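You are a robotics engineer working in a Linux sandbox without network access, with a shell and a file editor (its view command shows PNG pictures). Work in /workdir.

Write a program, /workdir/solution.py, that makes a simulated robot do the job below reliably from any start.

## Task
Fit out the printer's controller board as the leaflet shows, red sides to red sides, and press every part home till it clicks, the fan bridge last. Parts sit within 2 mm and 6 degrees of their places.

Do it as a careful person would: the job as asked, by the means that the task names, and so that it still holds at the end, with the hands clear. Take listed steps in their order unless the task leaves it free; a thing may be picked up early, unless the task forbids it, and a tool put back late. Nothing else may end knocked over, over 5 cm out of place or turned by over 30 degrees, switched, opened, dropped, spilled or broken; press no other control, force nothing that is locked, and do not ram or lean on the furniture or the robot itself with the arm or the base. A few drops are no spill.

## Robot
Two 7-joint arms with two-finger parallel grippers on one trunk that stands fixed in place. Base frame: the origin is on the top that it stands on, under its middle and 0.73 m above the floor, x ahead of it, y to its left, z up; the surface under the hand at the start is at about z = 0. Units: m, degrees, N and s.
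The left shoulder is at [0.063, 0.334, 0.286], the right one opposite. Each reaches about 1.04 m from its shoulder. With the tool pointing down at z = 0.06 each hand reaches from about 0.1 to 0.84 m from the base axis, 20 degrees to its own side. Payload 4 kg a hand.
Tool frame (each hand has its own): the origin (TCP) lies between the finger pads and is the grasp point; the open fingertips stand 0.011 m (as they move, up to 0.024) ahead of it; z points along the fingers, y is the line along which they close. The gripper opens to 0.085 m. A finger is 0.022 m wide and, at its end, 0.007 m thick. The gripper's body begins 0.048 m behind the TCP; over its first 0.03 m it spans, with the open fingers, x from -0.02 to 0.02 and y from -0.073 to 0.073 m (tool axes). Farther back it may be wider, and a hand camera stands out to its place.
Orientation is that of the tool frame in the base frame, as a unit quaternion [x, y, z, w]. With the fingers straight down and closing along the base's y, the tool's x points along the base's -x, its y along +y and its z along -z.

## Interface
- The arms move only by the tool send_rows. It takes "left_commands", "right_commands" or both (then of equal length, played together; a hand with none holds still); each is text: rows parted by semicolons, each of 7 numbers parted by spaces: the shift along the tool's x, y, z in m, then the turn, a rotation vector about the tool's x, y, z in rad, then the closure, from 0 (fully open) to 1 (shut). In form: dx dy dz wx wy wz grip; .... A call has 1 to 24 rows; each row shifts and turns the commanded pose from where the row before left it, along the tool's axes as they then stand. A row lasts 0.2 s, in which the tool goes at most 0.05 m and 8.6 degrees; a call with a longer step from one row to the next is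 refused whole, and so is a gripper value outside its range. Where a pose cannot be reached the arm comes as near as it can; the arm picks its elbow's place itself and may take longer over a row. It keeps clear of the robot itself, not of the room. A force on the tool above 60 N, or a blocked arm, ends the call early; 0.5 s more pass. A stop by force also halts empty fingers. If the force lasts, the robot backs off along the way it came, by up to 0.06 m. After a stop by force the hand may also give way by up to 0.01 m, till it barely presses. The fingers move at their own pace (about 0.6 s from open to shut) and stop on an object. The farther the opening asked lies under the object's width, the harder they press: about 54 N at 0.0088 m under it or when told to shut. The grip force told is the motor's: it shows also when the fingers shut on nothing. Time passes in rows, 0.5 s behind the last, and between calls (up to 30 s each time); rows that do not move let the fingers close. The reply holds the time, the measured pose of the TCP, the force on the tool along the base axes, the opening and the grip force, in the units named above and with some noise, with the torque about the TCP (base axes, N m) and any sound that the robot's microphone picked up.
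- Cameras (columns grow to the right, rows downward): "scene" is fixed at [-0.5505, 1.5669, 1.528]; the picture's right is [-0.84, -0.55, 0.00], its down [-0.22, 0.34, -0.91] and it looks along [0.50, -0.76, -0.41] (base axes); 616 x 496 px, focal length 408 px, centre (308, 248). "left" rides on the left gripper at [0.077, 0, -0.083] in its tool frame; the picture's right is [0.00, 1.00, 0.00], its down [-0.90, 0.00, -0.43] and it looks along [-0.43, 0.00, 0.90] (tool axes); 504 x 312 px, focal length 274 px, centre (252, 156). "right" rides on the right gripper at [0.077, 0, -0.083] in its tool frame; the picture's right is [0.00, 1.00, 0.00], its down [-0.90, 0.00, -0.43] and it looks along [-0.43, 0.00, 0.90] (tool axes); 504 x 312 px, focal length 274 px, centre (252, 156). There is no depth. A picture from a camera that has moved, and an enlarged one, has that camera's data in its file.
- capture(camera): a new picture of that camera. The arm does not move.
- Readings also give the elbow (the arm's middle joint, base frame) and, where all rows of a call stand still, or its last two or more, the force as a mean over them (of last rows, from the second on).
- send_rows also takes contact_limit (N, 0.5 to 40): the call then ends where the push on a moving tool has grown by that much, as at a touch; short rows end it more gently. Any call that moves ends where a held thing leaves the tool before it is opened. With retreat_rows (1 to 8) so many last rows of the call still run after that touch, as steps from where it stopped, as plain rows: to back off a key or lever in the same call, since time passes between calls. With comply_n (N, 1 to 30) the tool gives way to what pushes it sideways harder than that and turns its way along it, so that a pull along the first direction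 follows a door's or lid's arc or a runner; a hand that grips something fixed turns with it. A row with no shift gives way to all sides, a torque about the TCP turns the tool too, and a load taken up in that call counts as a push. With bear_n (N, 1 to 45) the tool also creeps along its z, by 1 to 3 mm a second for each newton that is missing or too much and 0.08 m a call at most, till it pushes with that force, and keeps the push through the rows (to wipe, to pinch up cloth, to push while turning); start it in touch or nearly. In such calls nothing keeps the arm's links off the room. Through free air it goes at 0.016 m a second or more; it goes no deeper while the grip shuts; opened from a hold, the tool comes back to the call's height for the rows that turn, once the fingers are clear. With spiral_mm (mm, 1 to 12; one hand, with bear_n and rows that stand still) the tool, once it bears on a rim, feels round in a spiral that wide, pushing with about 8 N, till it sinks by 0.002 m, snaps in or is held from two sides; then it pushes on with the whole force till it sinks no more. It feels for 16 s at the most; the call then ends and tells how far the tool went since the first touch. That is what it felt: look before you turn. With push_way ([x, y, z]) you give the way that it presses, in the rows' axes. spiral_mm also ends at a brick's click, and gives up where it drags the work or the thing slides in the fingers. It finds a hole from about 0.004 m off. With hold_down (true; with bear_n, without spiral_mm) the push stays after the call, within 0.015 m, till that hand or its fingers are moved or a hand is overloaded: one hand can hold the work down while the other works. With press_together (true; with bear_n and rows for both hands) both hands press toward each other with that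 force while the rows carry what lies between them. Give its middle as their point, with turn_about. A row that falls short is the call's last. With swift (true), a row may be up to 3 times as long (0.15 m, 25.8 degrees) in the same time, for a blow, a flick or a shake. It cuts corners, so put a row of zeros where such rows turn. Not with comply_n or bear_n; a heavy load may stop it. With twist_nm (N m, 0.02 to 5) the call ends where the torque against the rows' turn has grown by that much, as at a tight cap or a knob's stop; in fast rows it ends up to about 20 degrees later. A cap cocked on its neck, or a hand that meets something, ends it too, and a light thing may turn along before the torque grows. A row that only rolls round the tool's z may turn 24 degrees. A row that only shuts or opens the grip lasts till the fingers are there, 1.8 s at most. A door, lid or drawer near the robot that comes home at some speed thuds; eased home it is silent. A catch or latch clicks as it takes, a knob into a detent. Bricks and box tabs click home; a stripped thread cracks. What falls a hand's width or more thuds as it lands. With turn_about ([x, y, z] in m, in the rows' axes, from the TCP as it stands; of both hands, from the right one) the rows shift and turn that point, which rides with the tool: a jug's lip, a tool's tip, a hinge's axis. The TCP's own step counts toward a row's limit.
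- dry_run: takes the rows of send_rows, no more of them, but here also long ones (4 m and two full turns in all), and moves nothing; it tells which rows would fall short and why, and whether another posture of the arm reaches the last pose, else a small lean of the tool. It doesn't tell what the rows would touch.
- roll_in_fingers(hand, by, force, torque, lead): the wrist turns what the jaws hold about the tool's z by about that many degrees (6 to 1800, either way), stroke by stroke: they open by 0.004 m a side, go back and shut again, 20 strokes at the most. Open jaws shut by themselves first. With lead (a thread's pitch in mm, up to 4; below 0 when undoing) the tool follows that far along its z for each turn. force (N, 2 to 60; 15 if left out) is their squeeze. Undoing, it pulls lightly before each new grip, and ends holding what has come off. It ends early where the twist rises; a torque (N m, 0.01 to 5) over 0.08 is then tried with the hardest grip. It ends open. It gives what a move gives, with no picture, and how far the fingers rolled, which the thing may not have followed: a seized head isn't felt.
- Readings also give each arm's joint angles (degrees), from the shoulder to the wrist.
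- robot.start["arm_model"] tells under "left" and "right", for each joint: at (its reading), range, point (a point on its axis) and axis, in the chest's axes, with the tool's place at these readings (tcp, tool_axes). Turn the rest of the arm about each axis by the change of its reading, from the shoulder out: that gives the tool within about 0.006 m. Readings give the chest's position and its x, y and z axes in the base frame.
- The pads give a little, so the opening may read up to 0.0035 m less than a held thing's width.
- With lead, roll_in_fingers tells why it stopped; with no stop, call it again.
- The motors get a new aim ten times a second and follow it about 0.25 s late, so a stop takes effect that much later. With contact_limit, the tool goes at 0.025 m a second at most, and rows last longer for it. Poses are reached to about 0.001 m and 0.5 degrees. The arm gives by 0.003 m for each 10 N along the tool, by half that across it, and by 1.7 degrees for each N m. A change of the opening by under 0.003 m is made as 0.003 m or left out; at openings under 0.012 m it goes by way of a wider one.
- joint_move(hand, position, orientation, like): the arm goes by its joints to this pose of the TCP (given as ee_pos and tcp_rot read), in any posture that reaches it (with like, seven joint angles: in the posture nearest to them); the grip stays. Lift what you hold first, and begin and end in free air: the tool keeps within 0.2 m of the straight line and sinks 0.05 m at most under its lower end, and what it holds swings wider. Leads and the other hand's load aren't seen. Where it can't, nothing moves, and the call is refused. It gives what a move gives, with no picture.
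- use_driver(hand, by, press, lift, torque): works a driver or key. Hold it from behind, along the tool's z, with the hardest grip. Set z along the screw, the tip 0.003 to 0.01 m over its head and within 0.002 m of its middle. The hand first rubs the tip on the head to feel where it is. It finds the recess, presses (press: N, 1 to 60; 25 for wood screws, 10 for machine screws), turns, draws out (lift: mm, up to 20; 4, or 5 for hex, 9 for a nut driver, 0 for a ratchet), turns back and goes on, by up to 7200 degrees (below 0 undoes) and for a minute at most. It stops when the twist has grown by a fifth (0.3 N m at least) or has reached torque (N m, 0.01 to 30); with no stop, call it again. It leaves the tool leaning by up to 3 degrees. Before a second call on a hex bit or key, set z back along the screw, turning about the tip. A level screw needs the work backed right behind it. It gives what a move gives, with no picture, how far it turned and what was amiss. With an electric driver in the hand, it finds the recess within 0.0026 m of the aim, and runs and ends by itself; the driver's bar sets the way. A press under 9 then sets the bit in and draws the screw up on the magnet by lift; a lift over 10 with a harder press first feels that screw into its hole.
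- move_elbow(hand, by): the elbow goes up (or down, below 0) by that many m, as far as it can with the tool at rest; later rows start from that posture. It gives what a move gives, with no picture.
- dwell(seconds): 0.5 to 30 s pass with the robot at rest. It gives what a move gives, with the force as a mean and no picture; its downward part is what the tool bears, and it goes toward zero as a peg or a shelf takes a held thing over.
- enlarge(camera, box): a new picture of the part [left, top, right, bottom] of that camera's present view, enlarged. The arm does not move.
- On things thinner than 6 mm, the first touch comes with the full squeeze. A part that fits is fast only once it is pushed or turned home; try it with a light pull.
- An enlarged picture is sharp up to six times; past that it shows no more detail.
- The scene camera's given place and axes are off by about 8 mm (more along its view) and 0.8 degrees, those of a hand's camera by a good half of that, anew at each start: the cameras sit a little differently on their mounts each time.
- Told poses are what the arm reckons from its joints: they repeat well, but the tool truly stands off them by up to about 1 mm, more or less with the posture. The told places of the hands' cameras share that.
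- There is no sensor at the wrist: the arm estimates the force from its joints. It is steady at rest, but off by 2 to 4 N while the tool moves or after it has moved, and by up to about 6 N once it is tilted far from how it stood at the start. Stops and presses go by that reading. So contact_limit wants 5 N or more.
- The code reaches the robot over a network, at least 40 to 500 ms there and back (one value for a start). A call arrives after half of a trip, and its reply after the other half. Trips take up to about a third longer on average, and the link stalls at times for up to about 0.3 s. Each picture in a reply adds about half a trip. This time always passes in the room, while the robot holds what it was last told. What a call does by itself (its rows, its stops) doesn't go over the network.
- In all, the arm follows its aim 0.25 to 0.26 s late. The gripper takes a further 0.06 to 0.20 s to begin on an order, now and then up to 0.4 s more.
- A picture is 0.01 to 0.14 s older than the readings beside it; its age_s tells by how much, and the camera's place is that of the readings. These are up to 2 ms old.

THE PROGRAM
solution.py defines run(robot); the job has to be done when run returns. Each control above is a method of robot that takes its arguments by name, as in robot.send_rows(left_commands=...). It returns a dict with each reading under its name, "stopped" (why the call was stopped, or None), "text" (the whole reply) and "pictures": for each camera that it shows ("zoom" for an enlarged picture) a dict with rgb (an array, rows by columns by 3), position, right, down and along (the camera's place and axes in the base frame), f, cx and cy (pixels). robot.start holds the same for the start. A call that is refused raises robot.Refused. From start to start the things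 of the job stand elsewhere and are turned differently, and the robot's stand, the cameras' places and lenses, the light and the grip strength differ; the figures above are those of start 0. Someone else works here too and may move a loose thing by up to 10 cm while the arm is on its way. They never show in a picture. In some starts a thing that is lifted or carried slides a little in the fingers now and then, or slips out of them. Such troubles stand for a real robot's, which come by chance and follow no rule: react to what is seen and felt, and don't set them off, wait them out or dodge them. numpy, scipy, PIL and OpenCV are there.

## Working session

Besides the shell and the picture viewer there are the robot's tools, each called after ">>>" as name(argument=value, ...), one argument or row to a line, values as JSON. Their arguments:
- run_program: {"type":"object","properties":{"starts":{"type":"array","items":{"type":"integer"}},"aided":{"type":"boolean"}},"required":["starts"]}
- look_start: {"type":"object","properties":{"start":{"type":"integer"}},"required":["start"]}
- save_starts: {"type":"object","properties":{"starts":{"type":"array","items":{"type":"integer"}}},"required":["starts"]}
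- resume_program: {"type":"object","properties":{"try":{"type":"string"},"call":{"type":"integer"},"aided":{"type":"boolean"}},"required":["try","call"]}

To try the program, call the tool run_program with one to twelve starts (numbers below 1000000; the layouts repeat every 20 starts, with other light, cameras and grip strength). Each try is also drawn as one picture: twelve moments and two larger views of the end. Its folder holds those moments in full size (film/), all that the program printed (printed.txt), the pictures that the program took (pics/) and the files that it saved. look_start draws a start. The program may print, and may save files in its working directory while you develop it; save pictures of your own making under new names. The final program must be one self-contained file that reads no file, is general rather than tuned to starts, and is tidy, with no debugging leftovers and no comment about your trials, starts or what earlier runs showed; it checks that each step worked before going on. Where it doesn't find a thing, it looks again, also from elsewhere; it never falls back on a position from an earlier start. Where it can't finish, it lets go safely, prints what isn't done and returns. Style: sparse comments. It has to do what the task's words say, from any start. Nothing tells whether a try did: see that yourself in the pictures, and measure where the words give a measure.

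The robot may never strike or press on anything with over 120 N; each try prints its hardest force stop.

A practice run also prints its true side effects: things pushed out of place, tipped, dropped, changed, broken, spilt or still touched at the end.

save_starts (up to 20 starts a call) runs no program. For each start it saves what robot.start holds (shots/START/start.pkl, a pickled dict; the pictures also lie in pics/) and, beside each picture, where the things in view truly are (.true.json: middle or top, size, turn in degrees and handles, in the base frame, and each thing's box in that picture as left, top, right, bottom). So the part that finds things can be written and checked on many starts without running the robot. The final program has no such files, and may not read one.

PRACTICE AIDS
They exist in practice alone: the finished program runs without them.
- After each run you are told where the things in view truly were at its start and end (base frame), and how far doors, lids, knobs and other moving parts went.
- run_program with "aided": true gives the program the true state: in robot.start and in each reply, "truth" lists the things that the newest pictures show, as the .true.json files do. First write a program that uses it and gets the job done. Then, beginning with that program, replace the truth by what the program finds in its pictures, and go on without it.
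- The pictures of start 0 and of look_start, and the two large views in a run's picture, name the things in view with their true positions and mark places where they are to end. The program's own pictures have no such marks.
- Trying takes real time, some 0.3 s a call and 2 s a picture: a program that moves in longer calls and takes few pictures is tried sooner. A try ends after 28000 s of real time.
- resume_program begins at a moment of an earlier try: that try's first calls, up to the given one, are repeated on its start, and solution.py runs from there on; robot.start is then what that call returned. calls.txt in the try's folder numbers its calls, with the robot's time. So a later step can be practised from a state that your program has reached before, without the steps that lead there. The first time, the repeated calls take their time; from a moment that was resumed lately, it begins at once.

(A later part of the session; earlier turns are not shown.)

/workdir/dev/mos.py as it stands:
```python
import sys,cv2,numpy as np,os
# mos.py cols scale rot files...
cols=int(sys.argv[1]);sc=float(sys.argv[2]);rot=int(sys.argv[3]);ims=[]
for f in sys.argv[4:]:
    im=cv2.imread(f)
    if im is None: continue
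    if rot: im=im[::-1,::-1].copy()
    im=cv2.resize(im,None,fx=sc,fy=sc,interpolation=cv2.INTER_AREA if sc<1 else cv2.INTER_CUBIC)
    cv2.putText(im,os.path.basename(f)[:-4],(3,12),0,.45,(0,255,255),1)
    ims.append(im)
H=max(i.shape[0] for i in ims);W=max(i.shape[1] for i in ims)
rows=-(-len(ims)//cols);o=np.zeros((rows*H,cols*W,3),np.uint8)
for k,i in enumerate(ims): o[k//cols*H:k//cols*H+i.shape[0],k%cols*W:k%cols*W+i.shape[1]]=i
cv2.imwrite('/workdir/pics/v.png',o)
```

View /workdir/pics/v.png

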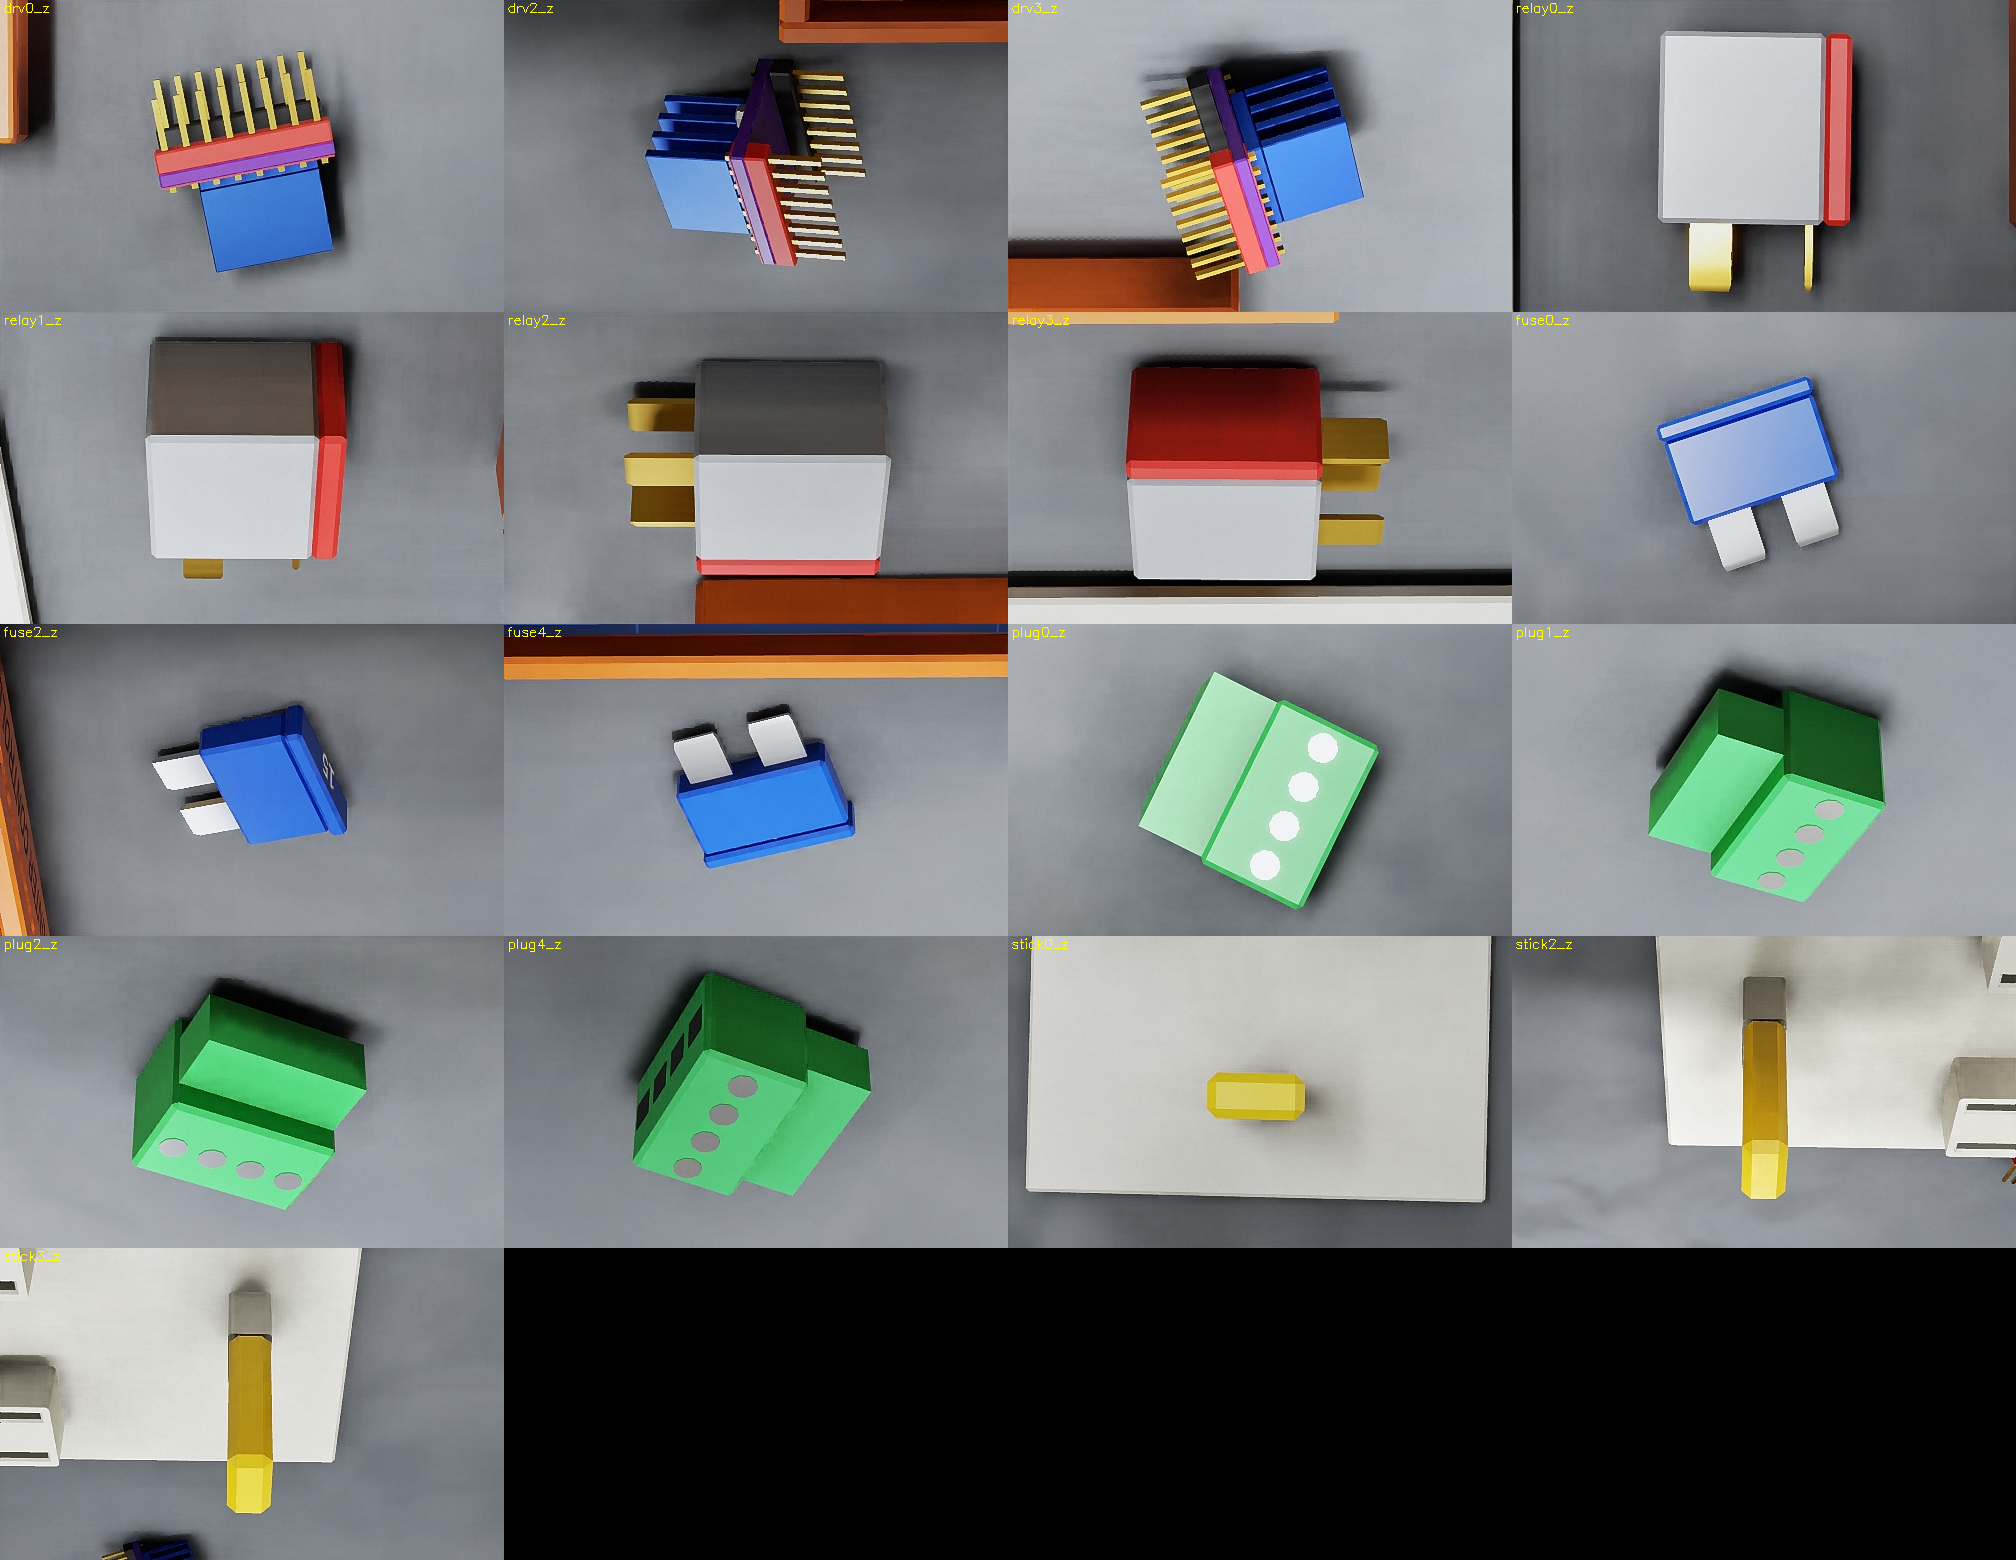

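```bash
cd /workdir/runs/005_start0; ls b?.png; python3 ../../dev/mos.py 4 1 0 b0_z.png b2_z.png b4_z.png b5_z.png b0_0.png b0_3.png b0_4.png b0_5.png b2_0.png b2_3.png b2_4.png b2_5.png bridge?_z.png
```

```text
b0.png
b2.png
b4.png
b5.png
```

View /workdir/pics/v.png

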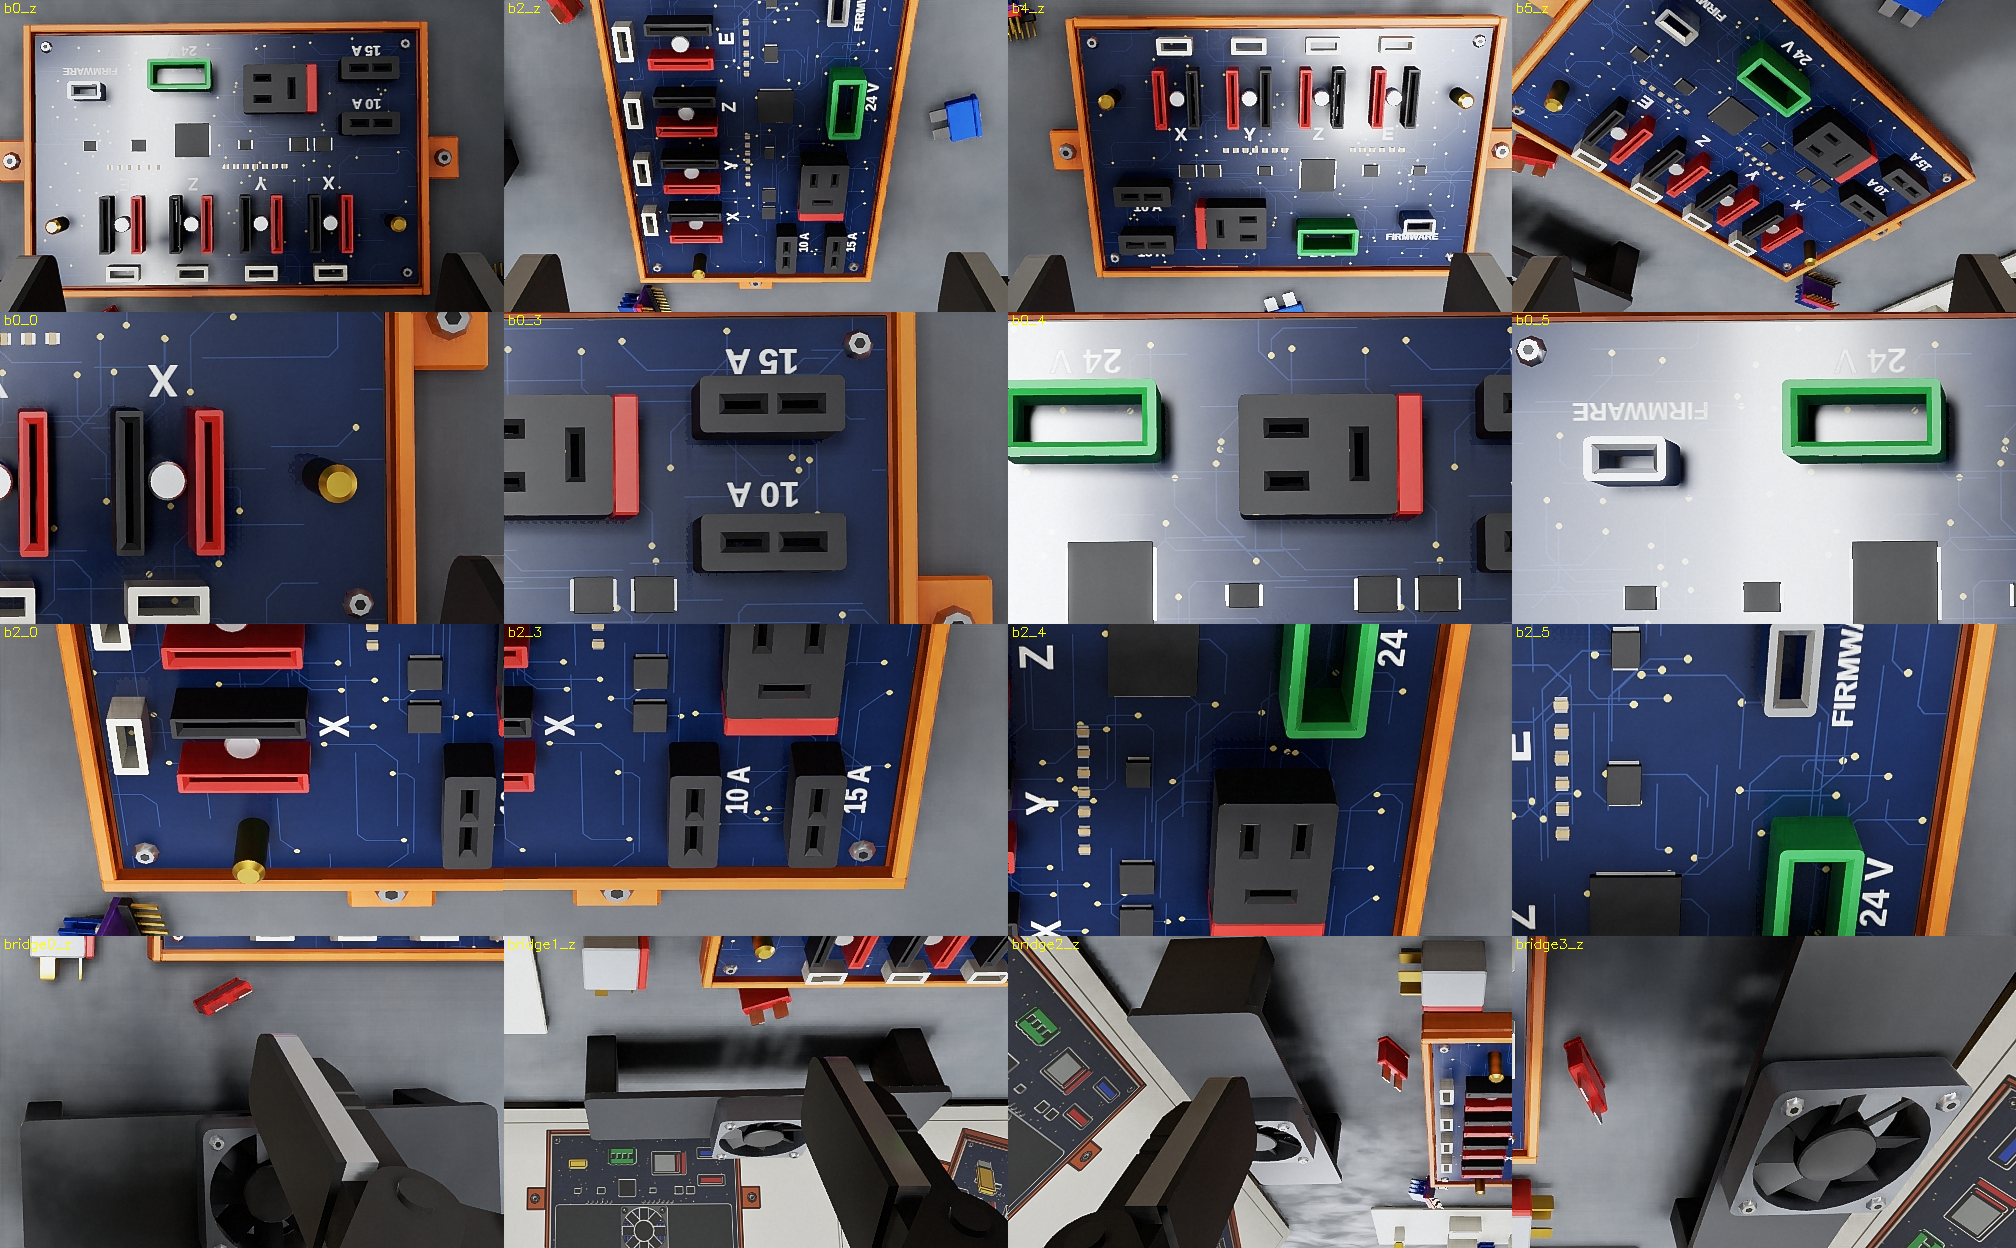

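```bash
cd /workdir; cat > dev/a_geom.py <<'EOF'
import itertools

import cv2
import numpy as np
from scipy.optimize import least_squares
from scipy.spatial.transform import Rotation

MM = 0.001
UP = np.array([0.0, 0.0, 1.0])


# ---------------------------------------------------------------- poses (4 x 4 matrices)

def pose(p=(0, 0, 0), R=np.eye(3)):
    T = np.eye(4)
    T[:3, :3], T[:3, 3] = R, p
    return T


def turn(axis, degrees):
    return Rotation.from_rotvec(np.radians(degrees) * unit(axis)).as_matrix()


def twist(v):
    return pose(v[:3], Rotation.from_rotvec(v[3:]).as_matrix())


def untwist(T):
    return np.r_[T[:3, 3], Rotation.from_matrix(T[:3, :3]).as_rotvec()]


def inv(T):
    return pose(-T[:3, :3].T @ T[:3, 3], T[:3, :3].T)


def apply(T, points):
    return np.asarray(points) @ T[:3, :3].T + T[:3, 3]


def shifted(T, d):
    return pose(T[:3, 3] + d, T[:3, :3])


def unit(v):
    v = np.asarray(v, float)
    return v / np.maximum(np.linalg.norm(v, axis=-1, keepdims=True), 1e-12)


def angle(A, B):
    return np.degrees(np.arccos(np.clip((np.trace(A[:3, :3].T @ B[:3, :3]) - 1) / 2, -1, 1)))


def gap(A, B):
    return np.linalg.norm(A[:3, 3] - B[:3, 3])


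EOF
cat > dev/b_model.py <<'EOF'
# ---------------------------------------------------------------- shapes made of boxes

CORNERS = np.array(list(itertools.product((-1, 1), repeat=3)), float)


class Shape:
    """Boxes given in mm as (colour, x0, x1, y0, y1, z0, z1, chamfer)."""

    def __init__(self, boxes, spacing=1.0, blank=()):
        self.colours = [b[0] for b in boxes]
        table = np.array([b[1:] for b in boxes], float) * MM
        self.lo, self.hi, self.chamfer = table[:, 0:6:2], table[:, 1:6:2], table[:, 6]
        self.corners = ((self.lo + self.hi)[:, None] / 2 + (self.hi - self.lo)[:, None] / 2 * CORNERS).reshape(-1, 3)
        self.middle = (self.lo.min(0) + self.hi.max(0)) / 2
        self.radius = np.linalg.norm(self.corners - self.middle, axis=1).max()
        samples = [s for i in range(len(boxes)) if self.colours[i] not in blank for s in self.edges(i, spacing * MM)]
        if samples:
            self.points, self.tangents, self.first, self.second, self.owner, self.sharp = map(np.concatenate, zip(*samples))

    def edges(self, i, spacing):
        lo, hi, c, axes = self.lo[i], self.hi[i], self.chamfer[i], np.eye(3)
        for k, sa, sb in itertools.product(range(3), (-1, 1), (-1, 1)):
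            a, b = (k + 1) % 3, (k + 2) % 3
            length = hi[k] - lo[k] - 2 * c
            n = int(length / spacing + 0.3)
            if n < 1:
                continue
            X = np.empty((n, 3))
            X[:, k] = lo[k] + c + (np.arange(n) + 0.5) / n * length
            X[:, a], X[:, b] = (hi if sa > 0 else lo)[a], (hi if sb > 0 else lo)[b]
            na, nb = sa * axes[a], sb * axes[b]
            lines = [(X - c * nb, na, unit(na + nb)), (X - c * na, nb, unit(na + nb))] if c else [(X, na, nb)]
            for P, n1, n2 in lines:
                yield (P, *(np.tile(v, (n, 1)) for v in (axes[k], n1, n2)), np.full(n, i), np.full(n, c == 0))

    def cast(self, origin, rays):
        """Ray parameter at which each ray enters each box, inf for a miss."""
        step = 1 / np.where(np.abs(rays) < 1e-9, 1e-9, rays).astype(np.float32)
        lo, hi = (self.lo - origin).astype(np.float32), (self.hi - origin).astype(np.float32)
        near, far = np.float32(0), np.float32(np.inf)
        for k in range(3):
            a, b = lo[:, k, None] * step[:, k], hi[:, k, None] * step[:, k]
            near, far = np.maximum(near, np.minimum(a, b)), np.minimum(far, np.maximum(a, b))
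        return np.where(near < far, near, np.inf)

    def outline(self, eye):
        """Indices of the edge samples that can be seen from a point."""
        rays = self.points - eye
        front1, front2 = (rays * self.first).sum(1) < 0, (rays * self.second).sum(1) < 0
        index = np.flatnonzero((front1 != front2) | (front1 & self.sharp))
        hits = self.cast(eye, rays[index])
        hits[self.owner[index], np.arange(len(index))] = np.inf
        return index[hits.min(0) > 1 - 0.15 * MM / np.linalg.norm(rays[index], axis=1)]

    def distance(self, points):
        d = np.maximum(self.lo[:, None] - points, points - self.hi[:, None])
        return (np.linalg.norm(np.maximum(d, 0), axis=2) + np.minimum(d.max(2), 0)).min(0)


EOF
cat > dev/off.py <<'EOF'
import pickle, glob, sys
exec(open('/workdir/dev/a_geom.py').read()); exec(open('/workdir/dev/b_model.py').read())
np.set_printoptions(precision=3, suppress=True, linewidth=170)
class V:
    def __init__(s, fn):
        d = pickle.load(open(fn, 'rb')); s.name = fn.split('/')[-1][:-4]
        s.rgb = d['rgb']; s.f, s.c = d['f'], np.array([d['cx'], d['cy']]) - 0.5
        R = Rotation.from_matrix(np.array([d['right'], d['down'], d['along']]).T).as_matrix()
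        s.told = pose(d['position'], R); s.T = s.told; s.readings = d.get('readings')
        s.img = cv2.GaussianBlur(np.sqrt(s.rgb.astype(np.float32) / 255), (0, 0), 0.9)
    def project(s, P):
        Q = apply(inv(s.T), P); return s.f * Q[..., :2] / Q[..., 2:] + s.c
def measure(v, shape, T, reach):
    idx = shape.outline(apply(inv(T), v.T[:3, 3]))
    P = apply(T, shape.points[idx]); uv = v.project(P)
    t = v.project(P + 1e-4 * shape.tangents[idx] @ T[:3, :3].T) - uv
    n = unit(t)[:, ::-1] * [1, -1]
    depth = apply(inv(v.T), P)[:, 2]; px = v.f / depth
    r = int(max(3, np.ceil(reach * np.median(px) * 2)))
    ok = (uv > r + 1).all(1) & (uv < np.array([504, 312]) - r - 2).all(1) & (np.linalg.norm(t, axis=1) > 0.3e-4 * px)
    idx, uv, n, px = idx[ok], uv[ok], n[ok], px[ok]
    if not len(idx): return idx, uv, n, np.zeros(0), px
    s = np.arange(-r - 1, r + 2, dtype=np.float32)
    g = (uv[:, None] + s[:, None] * n[:, None]).astype(np.float32)
    prof = cv2.remap(v.img, g[..., 0], g[..., 1], cv2.INTER_LINEAR)
    G = np.linalg.norm(prof[:, 2:] - prof[:, :-2], axis=2); s = s[1:-1]
    peak = np.zeros_like(G); peak[:, 1:-1] = G[:, 1:-1] * ((G[:, 1:-1] >= G[:, :-2]) & (G[:, 1:-1] >= G[:, 2:]))
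    sc = np.sqrt(peak) * np.exp(-0.5 * (s / (reach * px[:, None] + 1)) ** 2)
    k = np.clip(sc.argmax(1), 1, len(s) - 2); i = np.arange(len(k))
    a, b, c = G[i, k - 1], G[i, k], G[i, k + 1]
    off = s[k] + np.clip(0.5 * (a - c) / np.minimum(a - 2 * b + c, -1e-6), -.5, .5)
    w = np.clip((peak[i, k] - 0.02) / 0.08, 0, 1)
    return idx, uv + off[:, None] * n, n, w, px
def draw(v, shape, T, sc=1, im=None):
    im = cv2.resize(v.rgb[:, :, ::-1], None, fx=sc, fy=sc, interpolation=cv2.INTER_CUBIC) if im is None else im
    idx = shape.outline(apply(inv(T), v.T[:3, 3]))
    for u in (v.project(apply(T, shape.points[idx])) + .5) * sc - .5:
        if 0 <= u[0] < im.shape[1] - 1 and 0 <= u[1] < im.shape[0] - 1: im[int(round(u[1])), int(round(u[0]))] = (255, 255, 0)
    return im
def mosaic(ims, cols, fn='/workdir/pics/v.png'):
    H = max(i.shape[0] for i in ims); W = max(i.shape[1] for i in ims)
    o = np.zeros((-(-len(ims) // cols) * H, cols * W, 3), np.uint8)
    for k, i in enumerate(ims): o[k // cols * H:k // cols * H + i.shape[0], k % cols * W:k % cols * W + i.shape[1]] = i
    cv2.imwrite(fn, o)
def ray(v, uv):
    return v.T[:3, 3], v.T[:3, :3] @ np.r_[(np.array(uv) - v.c) / v.f, 1]
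def onz(v, uv, z):
    o, d = ray(v, uv); return o + d * (z - o[2]) / d[2]
def tri(obs):
    A = np.zeros((3, 3)); b = np.zeros(3)
    for v, uv in obs:
        o, d = ray(v, uv); d = unit(d); M = np.eye(3) - np.outer(d, d); A += M; b += M @ o
    return np.linalg.solve(A, b)
EOF
cat > dev/t1.py <<'EOF'
exec(open('/workdir/dev/off.py').read())
D='/workdir/runs/005_start0/'
v={k:V(D+k+'_z.pkl') for k in ('b0','b2','b4','b5')}
pts={'post L':dict(b0=(398,224),b2=(699-504,274),b4=(1106-1008,101),b5=(1810-1512,257)),
'post R':dict(b0=(53,226),b4=(1467-1008,100),b5=(1553-1512,104)),
'screw NL':dict(b0=(405,44),b2=(854-504,268),b5=(1947-1512,179)),
'screw FL':dict(b0=(408,272),b2=(657-504,268),b4=(1092-1008,42)),
'screw NR':dict(b0=(46,47),b4=(1450-1008,258)),
'green':dict(b0=(179,74),b2=(848-504,110),b4=(1327-1008,240),b5=(1771-1512,87)),
'usb':dict(b0=(84,90),b4=(1419-1008,227),b5=(1674-1512,29)),
'capX':dict(b0=(330,223),b4=(1177-1008,99)),
'capE':dict(b0=(123,224),b2=(680-504,44),b4=(1394-1008,99),b5=(1618-1512,133)),
'f15':dict(b0=(371,67),b2=(834-504,255),b4=(1146-1008,244)),
'f10':dict(b0=(371,123),b2=(786-504,255),b4=(1142-1008,198)),
'frameNL':dict(b0=(427,22),b2=(869-504,282),b5=(1975-1512,181)),
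'frameFL':dict(b0=(428,294),b2=(641-504,282),b4=(1073-1008,17),b5=(1787-1512,280)),
'jstX':dict(b0=(330,274),b2=(649-504,224),b4=(1173-1008,46),b5=(1742-1512,247)),
}
from scipy.optimize import least_squares
names=list(pts)
def setcal(x):
    for k in v: v[k].T=v[k].told@twist(x)
def res(x):
    setcal(x); r=[]
    for n in names:
        P=tri([(v[k],u) for k,u in pts[n].items()])
        for k,u in pts[n].items(): r+=list(v[k].project(P)-u)
    return np.r_[r,x[:3]/.005,x[3:]/.01]
s=least_squares(res,np.zeros(6),x_scale=.001,loss='soft_l1');print(s.x*1000,np.abs(s.fun).mean());setcal(s.x)
for n in names: print(n,tri([(v[k],u) for k,u in pts[n].items()])*1000)
EOF
python3 dev/t1.py
```

```text
[ 1.677 -0.474  0.724  2.247 -7.086 -0.594] 0.5405198149543468
post L [285.259 241.679  20.124]
post R [286.14  109.04   21.555]
screw NL [214.347 246.586  12.511]
screw FL [305.649 247.362  12.414]
screw NR [215.651 103.771  13.647]
green [227.607 157.318  20.978]
usb [233.774 120.602  20.313]
capX [285.396 215.827  17.181]
capE [285.667 134.517  16.827]
f15 [225.224 231.289  19.688]
f10 [246.391 231.127  20.248]
frameNL [206.285 254.939  13.412]
frameFL [313.972 254.772  13.114]
jstX [305.167 216.142  16.789]
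```

```bash
cd /workdir; cat >> dev/off.py <<'EOF'
def fitmodel(make, par, scenes, cal, reaches, fixed=(), free_cal=False, blank=(), spacing=1., view_sigma=(.0003, .001), prior=2.):
    """scenes: list of dict(T, groups=[[views]], dof=mask). Returns params."""
    keys = [k for k in par if k not in fixed]; p0 = dict(par)
    base = make(par); sh0 = Shape(base, spacing, blank)
    for sc in scenes: sc.setdefault('dv', np.zeros((len(sc['groups']), 6)))
    for reach in reaches:
        sh = Shape(make(par), spacing, blank); obs = []
        # fractional position of each sample in its box
        def pts(shape_boxes, sh=sh):
            t = np.array([b[1:] for b in shape_boxes], float) * MM; lo, hi, c = t[:, 0:6:2], t[:, 1:6:2], t[:, 6]
            o = sh.owner; X = sh.points
            dlo, dhi = X - sh.lo[o], sh.hi[o] - X; fr = dlo / (dlo + dhi)
            along = np.abs(sh.tangents) > .5
            cs = np.where(sh.chamfer > 0, c / np.maximum(sh.chamfer, 1e-9), 1)[o][:, None]
            return np.where(along, lo[o] + fr * (hi[o] - lo[o]), np.where(dlo < dhi, lo[o] + dlo * cs, hi[o] - dhi * cs))
        for sc in scenes:
            for gi, g in enumerate(sc['groups']):
                for v in g:
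                    v.T = v.told @ twist(cal) @ twist(sc['dv'][gi])
                    obs.append((sc, gi, v) + measure(v, sh, sc['T'], reach))
        def unpack(x):
            q = dict(par); q.update({k: x[i] for i, k in enumerate(keys)}); i = len(keys)
            c = x[i:i + 6] * MM if free_cal else cal; i += 6; out = {}
            for sc in scenes:
                T = sc['T'] @ twist(x[i:i + 6] * [MM, MM, MM, .02, .02, .02] * sc.get('dof', 1)); i += 6
                n = len(sc['groups']); out[id(sc)] = (T, x[i:i + 6 * n].reshape(n, 6) * MM); i += 6 * n
            return q, c, out
        def res(x, wr=None):
            q, c, o = unpack(x); X = pts(make(q)); r = []
            for sc, gi, v, idx, uv, n, w, px in obs:
                v.T = v.told @ twist(c) @ twist(o[id(sc)][1][gi])
                r.append(((v.project(apply(o[id(sc)][0], X[idx])) - uv) * n).sum(1) / px / MM * w)
            r = np.concatenate(r)
            if wr is None: return r
            pri = [[(q[k] - p0[k]) / prior for k in keys], c / [.004, .004, .004, .01, .01, .01]] + [(o[id(sc)][1] / np.repeat(view_sigma, 3)).ravel() for sc in scenes]
            return np.r_[r * wr / .5, np.concatenate(pri), x * 1e-4]
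        x = np.r_[[par[k] for k in keys], cal / MM, np.concatenate([np.r_[np.zeros(6), sc['dv'].ravel() / MM] for sc in scenes])]
        for it in range(2):
            r = res(x); wr = 1 / np.sqrt(1 + (r / (reach / MM * .3)) ** 2)
            r0 = res(x, wr); J = np.stack([(res(x + 1e-3 * e, wr) - r0) / 1e-3 for e in np.eye(len(x))], 1)
            x = x - np.linalg.solve(J.T @ J + 1e-6 * np.eye(len(x)), J.T @ r0)
        r = res(x); par, cal, o = unpack(x)
        for sc in scenes: sc['T'], sc['dv'] = o[id(sc)]
        print('reach', reach, 'med', np.median(np.abs(r[r != 0])).round(3), len(r))
    return par, cal
EOF
cat > dev/t2.py <<'EOF'
exec(open('/workdir/dev/off.py').read())
D='/workdir/runs/005_start0/'
par=dict(fx=80,fy=54,fw=2.5,fz=13,fc=.4,pz=9,dx=13.5,dy=25.5,dr=6.35,dw=2.4,dl=11.5,dz=19,dc=.4,jy=45,jw=6.3,jl=3,jz=16.8,
 ux=-56.2,uy1=-13.6,uy2=-34.8,uw=11.3,ul=4.3,uz=20,rx0=-38,rx1=-13,rxr=-42,ry=-28,rl=9.5,rz=20,rzr=20,gx=17.7,gy=-32.5,gw=12.4,gl=6,gz=21,sx=54.4,sy=-26.3,sw=6.6,sl=3.3,sz=20.3,c=.6,cx=13.5,cy=-8,cw=7,cz=10.5,ty=8,tx=92,tz=3)
def make(p):
    globals().update(p)
    B=[('orange',-fx,fx,-fy,-fy+fw,0,fz,fc),('orange',-fx,fx,fy-fw,fy,0,fz,fc),('orange',-fx,-fx+fw,-fy,fy,0,fz,fc),('orange',fx-fw,fx,-fy,fy,0,fz,fc),
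       ('pcb',-fx+fw,fx-fw,-fy+fw,fy-fw,0,pz,0),('orange',-tx,-fx,-ty,ty,0,tz,fc),('orange',fx,tx,-ty,ty,0,tz,fc)]
    for k in (-3,-1,1,3):
        B+=[(n,k*dx+s*dr-dw,k*dx+s*dr+dw,dy-dl,dy+dl,pz,dz,dc) for n,s in (('red',-1),('black',1))]
        B+=[('white',k*dx-jw,k*dx+jw,jy-jl,jy+jl,pz,jz,0)]
    B+=[('black',ux-uw,ux+uw,y-ul,y+ul,pz,uz,c) for y in (uy1,uy2)]
    B+=[('black',rx0,rx1,ry_-rl,ry_+rl,pz,rz_,c),('red',rxr,rx0,ry_-rl,ry_+rl,pz,rzr,c),('green',gx-gw,gx+gw,gy-gl,gy+gl,pz,gz,c),('white',sx-sw,sx+sw,sy-sl,sy+sl,pz,sz,c),('black',cx-cw,cx+cw,cy-cw,cy+cw,pz,cz,0)]
    return B
par['ry_']=par.pop('ry');par['rz_']=par.pop('rz')
groups=[[V(f) for f in sorted(glob.glob(D+k+'_*.pkl'))] for k in ('b0','b2','b4','b5')]
sc=dict(T=pose((.26,.175,0),turn(UP,-90)),groups=groups,dof=np.array([1,1,0,0,0,1]))
cal=np.array([1.677,-0.474,0.724,2.247,-7.086,-0.594])*MM
par,cal=fitmodel(make,par,[sc],cal,[.0015,.001,.0007,.0005,.0004,.0003],free_cal=True,blank=('pcb',),spacing=1.5)
print({k:round(float(x),2) for k,x in par.items()});print(cal*1000,untwist(sc['T']),sc['T'][:3,3]*1000,sc['dv']*1000)
pickle.dump((par,cal,sc['T'],sc['dv']),open('/workdir/dev/board.pkl','wb'))
sh=Shape(make(par),.5,('pcb',))
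mosaic([draw(groups[i][j],sh,sc['T']) for i,j in ((0,6),(1,6),(3,6),(0,0),(0,3),(0,5),(1,0),(1,4),(3,4))],3)
EOF
time python3 dev/t2.py
```

```text
reach 0.0015 med 0.275 9888
reach 0.001 med 0.149 9154
reach 0.0007 med 0.127 10109
reach 0.0005 med 0.091 10205
reach 0.0004 med 0.075 10112
reach 0.0003 med 0.056 10145
{'fx': 81.48, 'fy': 55.0, 'fw': 4.49, 'fz': 11.43, 'fc': 1.63, 'pz': 9.84, 'dx': 13.63, 'dy': 25.45, 'dr': 6.2, 'dw': 2.15, 'dl': 11.17, 'dz': 18.72, 'dc': 0.31, 'jy': 44.91, 'jw': 6.33, 'jl': 2.96, 'jz': 15.8, 'ux': -56.36, 'uy1': -13.54, 'uy2': -34.87, 'uw': 11.12, 'ul': 4.32, 'uz': 19.57, 'rx0': -35.55, 'rx1': -14.2, 'rxr': -43.75, 'rl': 8.86, 'rzr': 19.7, 'gx': 17.54, 'gy': -32.94, 'gw': 12.09, 'gl': 5.83, 'gz': 21.44, 'sx': 54.57, 'sy': -27.11, 'sw': 6.27, 'sl': 3.36, 'sz': 19.6, 'c': 0.44, 'cx': 13.63, 'cy': -7.68, 'cw': 6.8, 'cz': 11.29, 'ty': 8.74, 'tx': 92.07, 'tz': 2.73, 'ry_': -27.56, 'rz_': 20.07}
[ 1.055 -0.948  1.386  2.035 -3.508 11.095] [ 0.26   0.175  0.    -0.    -0.    -1.576] [259.996 175.193   0.   ] [[ 0.116  0.241  0.042 -0.117  0.464 -0.272]
 [ 0.014 -0.149  0.131 -0.367 -0.242  0.551]
 [-0.109  0.088 -0.024 -0.534 -0.356 -0.668]
 [-0.015 -0.186 -0.141  1.038  0.099  0.5  ]]
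real	0m4.616s
user	0m5.745s
sys	0m0.199s
```

View /workdir/pics/v.png

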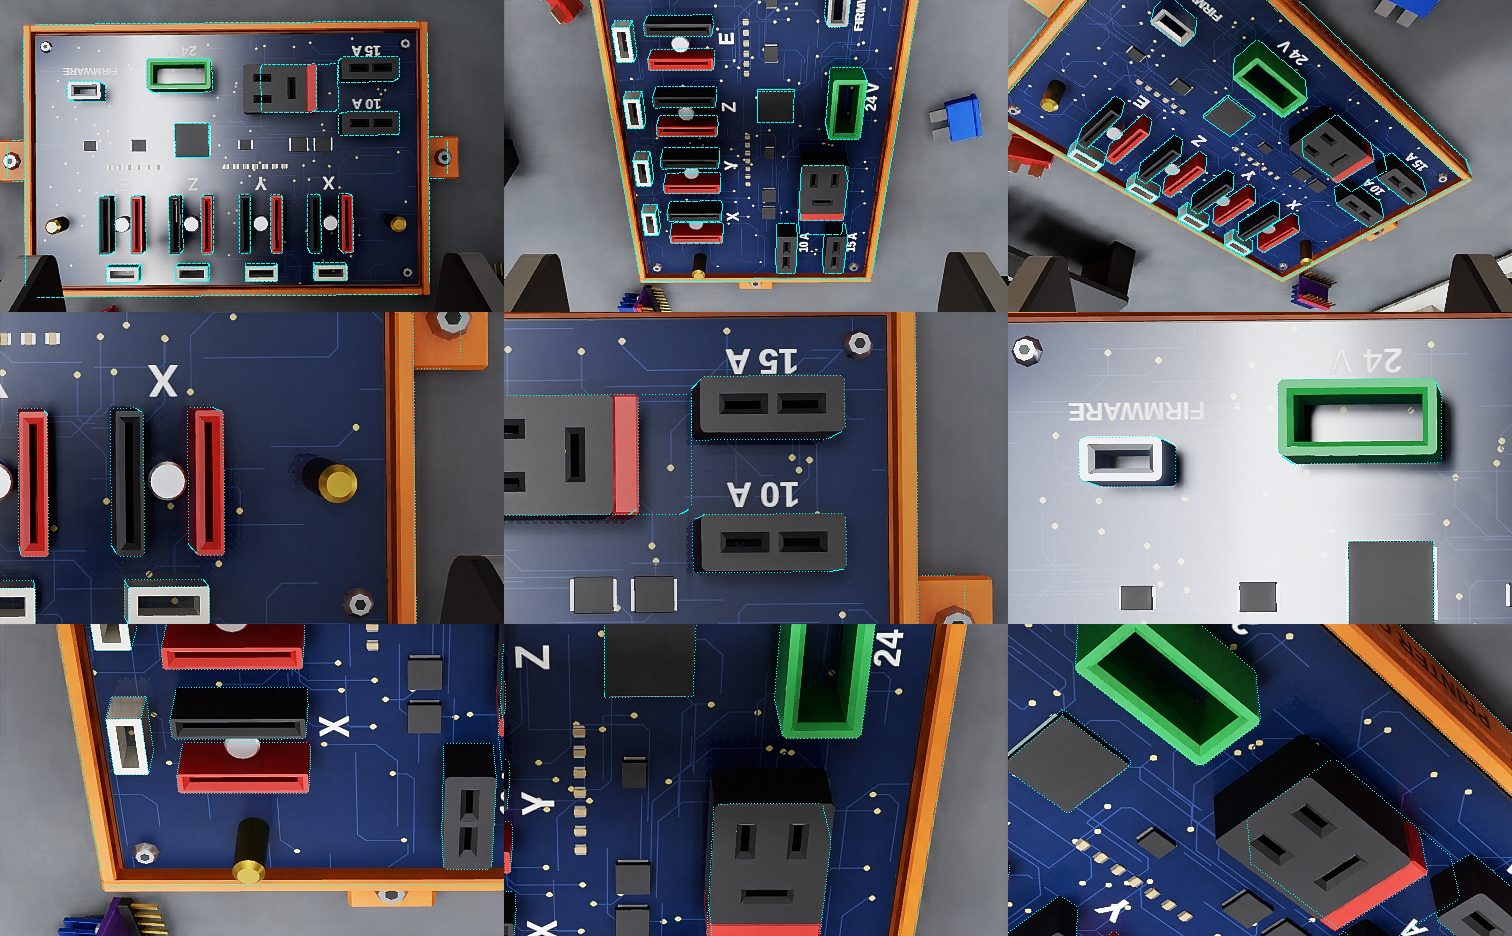

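```bash
cd /workdir; cat >> dev/off.py <<'EOF'
def ortho(v, T, z, x0, x1, y0, y1, s=16, axes=(0, 1, 2), grid=5):
    gx, gy = np.meshgrid(x0 + (np.arange(int((x1 - x0) * s)) + .5) / s, y1 - (np.arange(int((y1 - y0) * s)) + .5) / s)
    P = np.zeros(gx.shape + (3,)); P[..., axes[0]] = gx; P[..., axes[1]] = gy; P[..., axes[2]] = z
    uv = v.project(apply(T, P * MM)).astype(np.float32)
    im = cv2.remap((255 * (v.rgb[:, :, ::-1] / 255.) ** .7).astype(np.uint8), uv[..., 0], uv[..., 1], cv2.INTER_CUBIC)
    for x in range(int(np.ceil(x0)), int(x1) + 1):
        u = int(round((x - x0) * s))
        if x % grid == 0:
            im[::4, min(u, im.shape[1] - 1)] = (0, 255, 255); cv2.putText(im, str(x), (u + 2, 12), 0, .4, (0, 255, 255), 1)
        else: im[:5, min(u, im.shape[1] - 1)] = (0, 255, 255)
    for y in range(int(np.ceil(y0)), int(y1) + 1):
        u = int(round((y1 - y) * s))
        if y % grid == 0:
            im[min(u, im.shape[0] - 1), ::4] = (0, 255, 255); cv2.putText(im, str(y), (6, u - 2), 0, .4, (0, 255, 255), 1)
        else: im[min(u, im.shape[0] - 1), :5] = (0, 255, 255)
    return im
EOF
sed -i 's/rx0=-38,rx1=-13,rxr=-42/rx0=-32,rx1=-7.5,rxr=-36/; s/fx=80,fy=54,fw=2.5,fz=13,fc=.4/fx=80,fy=54,fw=3,fz=12.5,fc=.4/; s/tx=92/tx=95/; s/\[.0015,.001,.0007,.0005,.0004,.0003\],free_cal=True/[.001,.001,.0007,.0005,.0004,.0003,.0003],fixed=("fc",),free_cal=True/; /^mosaic/d' dev/t2.py
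cat >> dev/t2.py <<'EOF'
T=sc['T'];g=groups
mosaic([ortho(g[0][0],T,18.7,-72,-30,12,40,14),ortho(g[0][3],T,19.6,-72,-30,-40,-8,14),ortho(g[0][4],T,20,-40,2,-42,-14,14),ortho(g[0][5],T,20.5,3,63,-42,-20,10),
 draw(g[0][6],sh,T),draw(g[3][6],sh,T)],3)
EOF
python3 dev/t2.py
```

```text
reach 0.001 med 0.216 10222
reach 0.001 med 0.133 9181
reach 0.0007 med 0.113 10245
reach 0.0005 med 0.088 10355
reach 0.0004 med 0.07 10381
reach 0.0003 med 0.059 10492
reach 0.0003 med 0.054 10488
{'fx': 82.29, 'fy': 55.49, 'fw': 5.19, 'fz': 7.59, 'fc': 0.4, 'pz': 8.76, 'dx': 13.67, 'dy': 25.39, 'dr': 6.21, 'dw': 2.16, 'dl': 11.23, 'dz': 17.78, 'dc': 0.37, 'jy': 44.92, 'jw': 6.35, 'jl': 2.96, 'jz': 14.85, 'ux': -56.57, 'uy1': -13.73, 'uy2': -35.15, 'uw': 11.16, 'ul': 4.33, 'uz': 18.49, 'rx0': -31.7, 'rx1': -7.3, 'rxr': -35.67, 'rl': 9.31, 'rzr': 18.98, 'gx': 17.58, 'gy': -33.19, 'gw': 12.13, 'gl': 5.85, 'gz': 20.36, 'sx': 54.73, 'sy': -27.33, 'sw': 6.28, 'sl': 3.38, 'sz': 18.52, 'c': 0.43, 'cx': 13.66, 'cy': -7.85, 'cw': 6.82, 'cz': 10.25, 'ty': 8.68, 'tx': 96.51, 'tz': 1.6, 'ry_': -27.33, 'rz_': 19.22}
[ 0.879 -1.535  1.633  1.023 -2.62   7.643] [ 0.26   0.175  0.    -0.    -0.    -1.572] [260.191 175.317   0.   ] [[ 0.208  0.482  0.159 -0.853  0.721 -0.098]
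 [-0.026 -0.247  0.192 -0.338 -0.305  0.354]
 [-0.222  0.111  0.031 -0.391 -0.66  -0.711]
 [ 0.045 -0.354 -0.373  1.593  0.218  0.532]]
```

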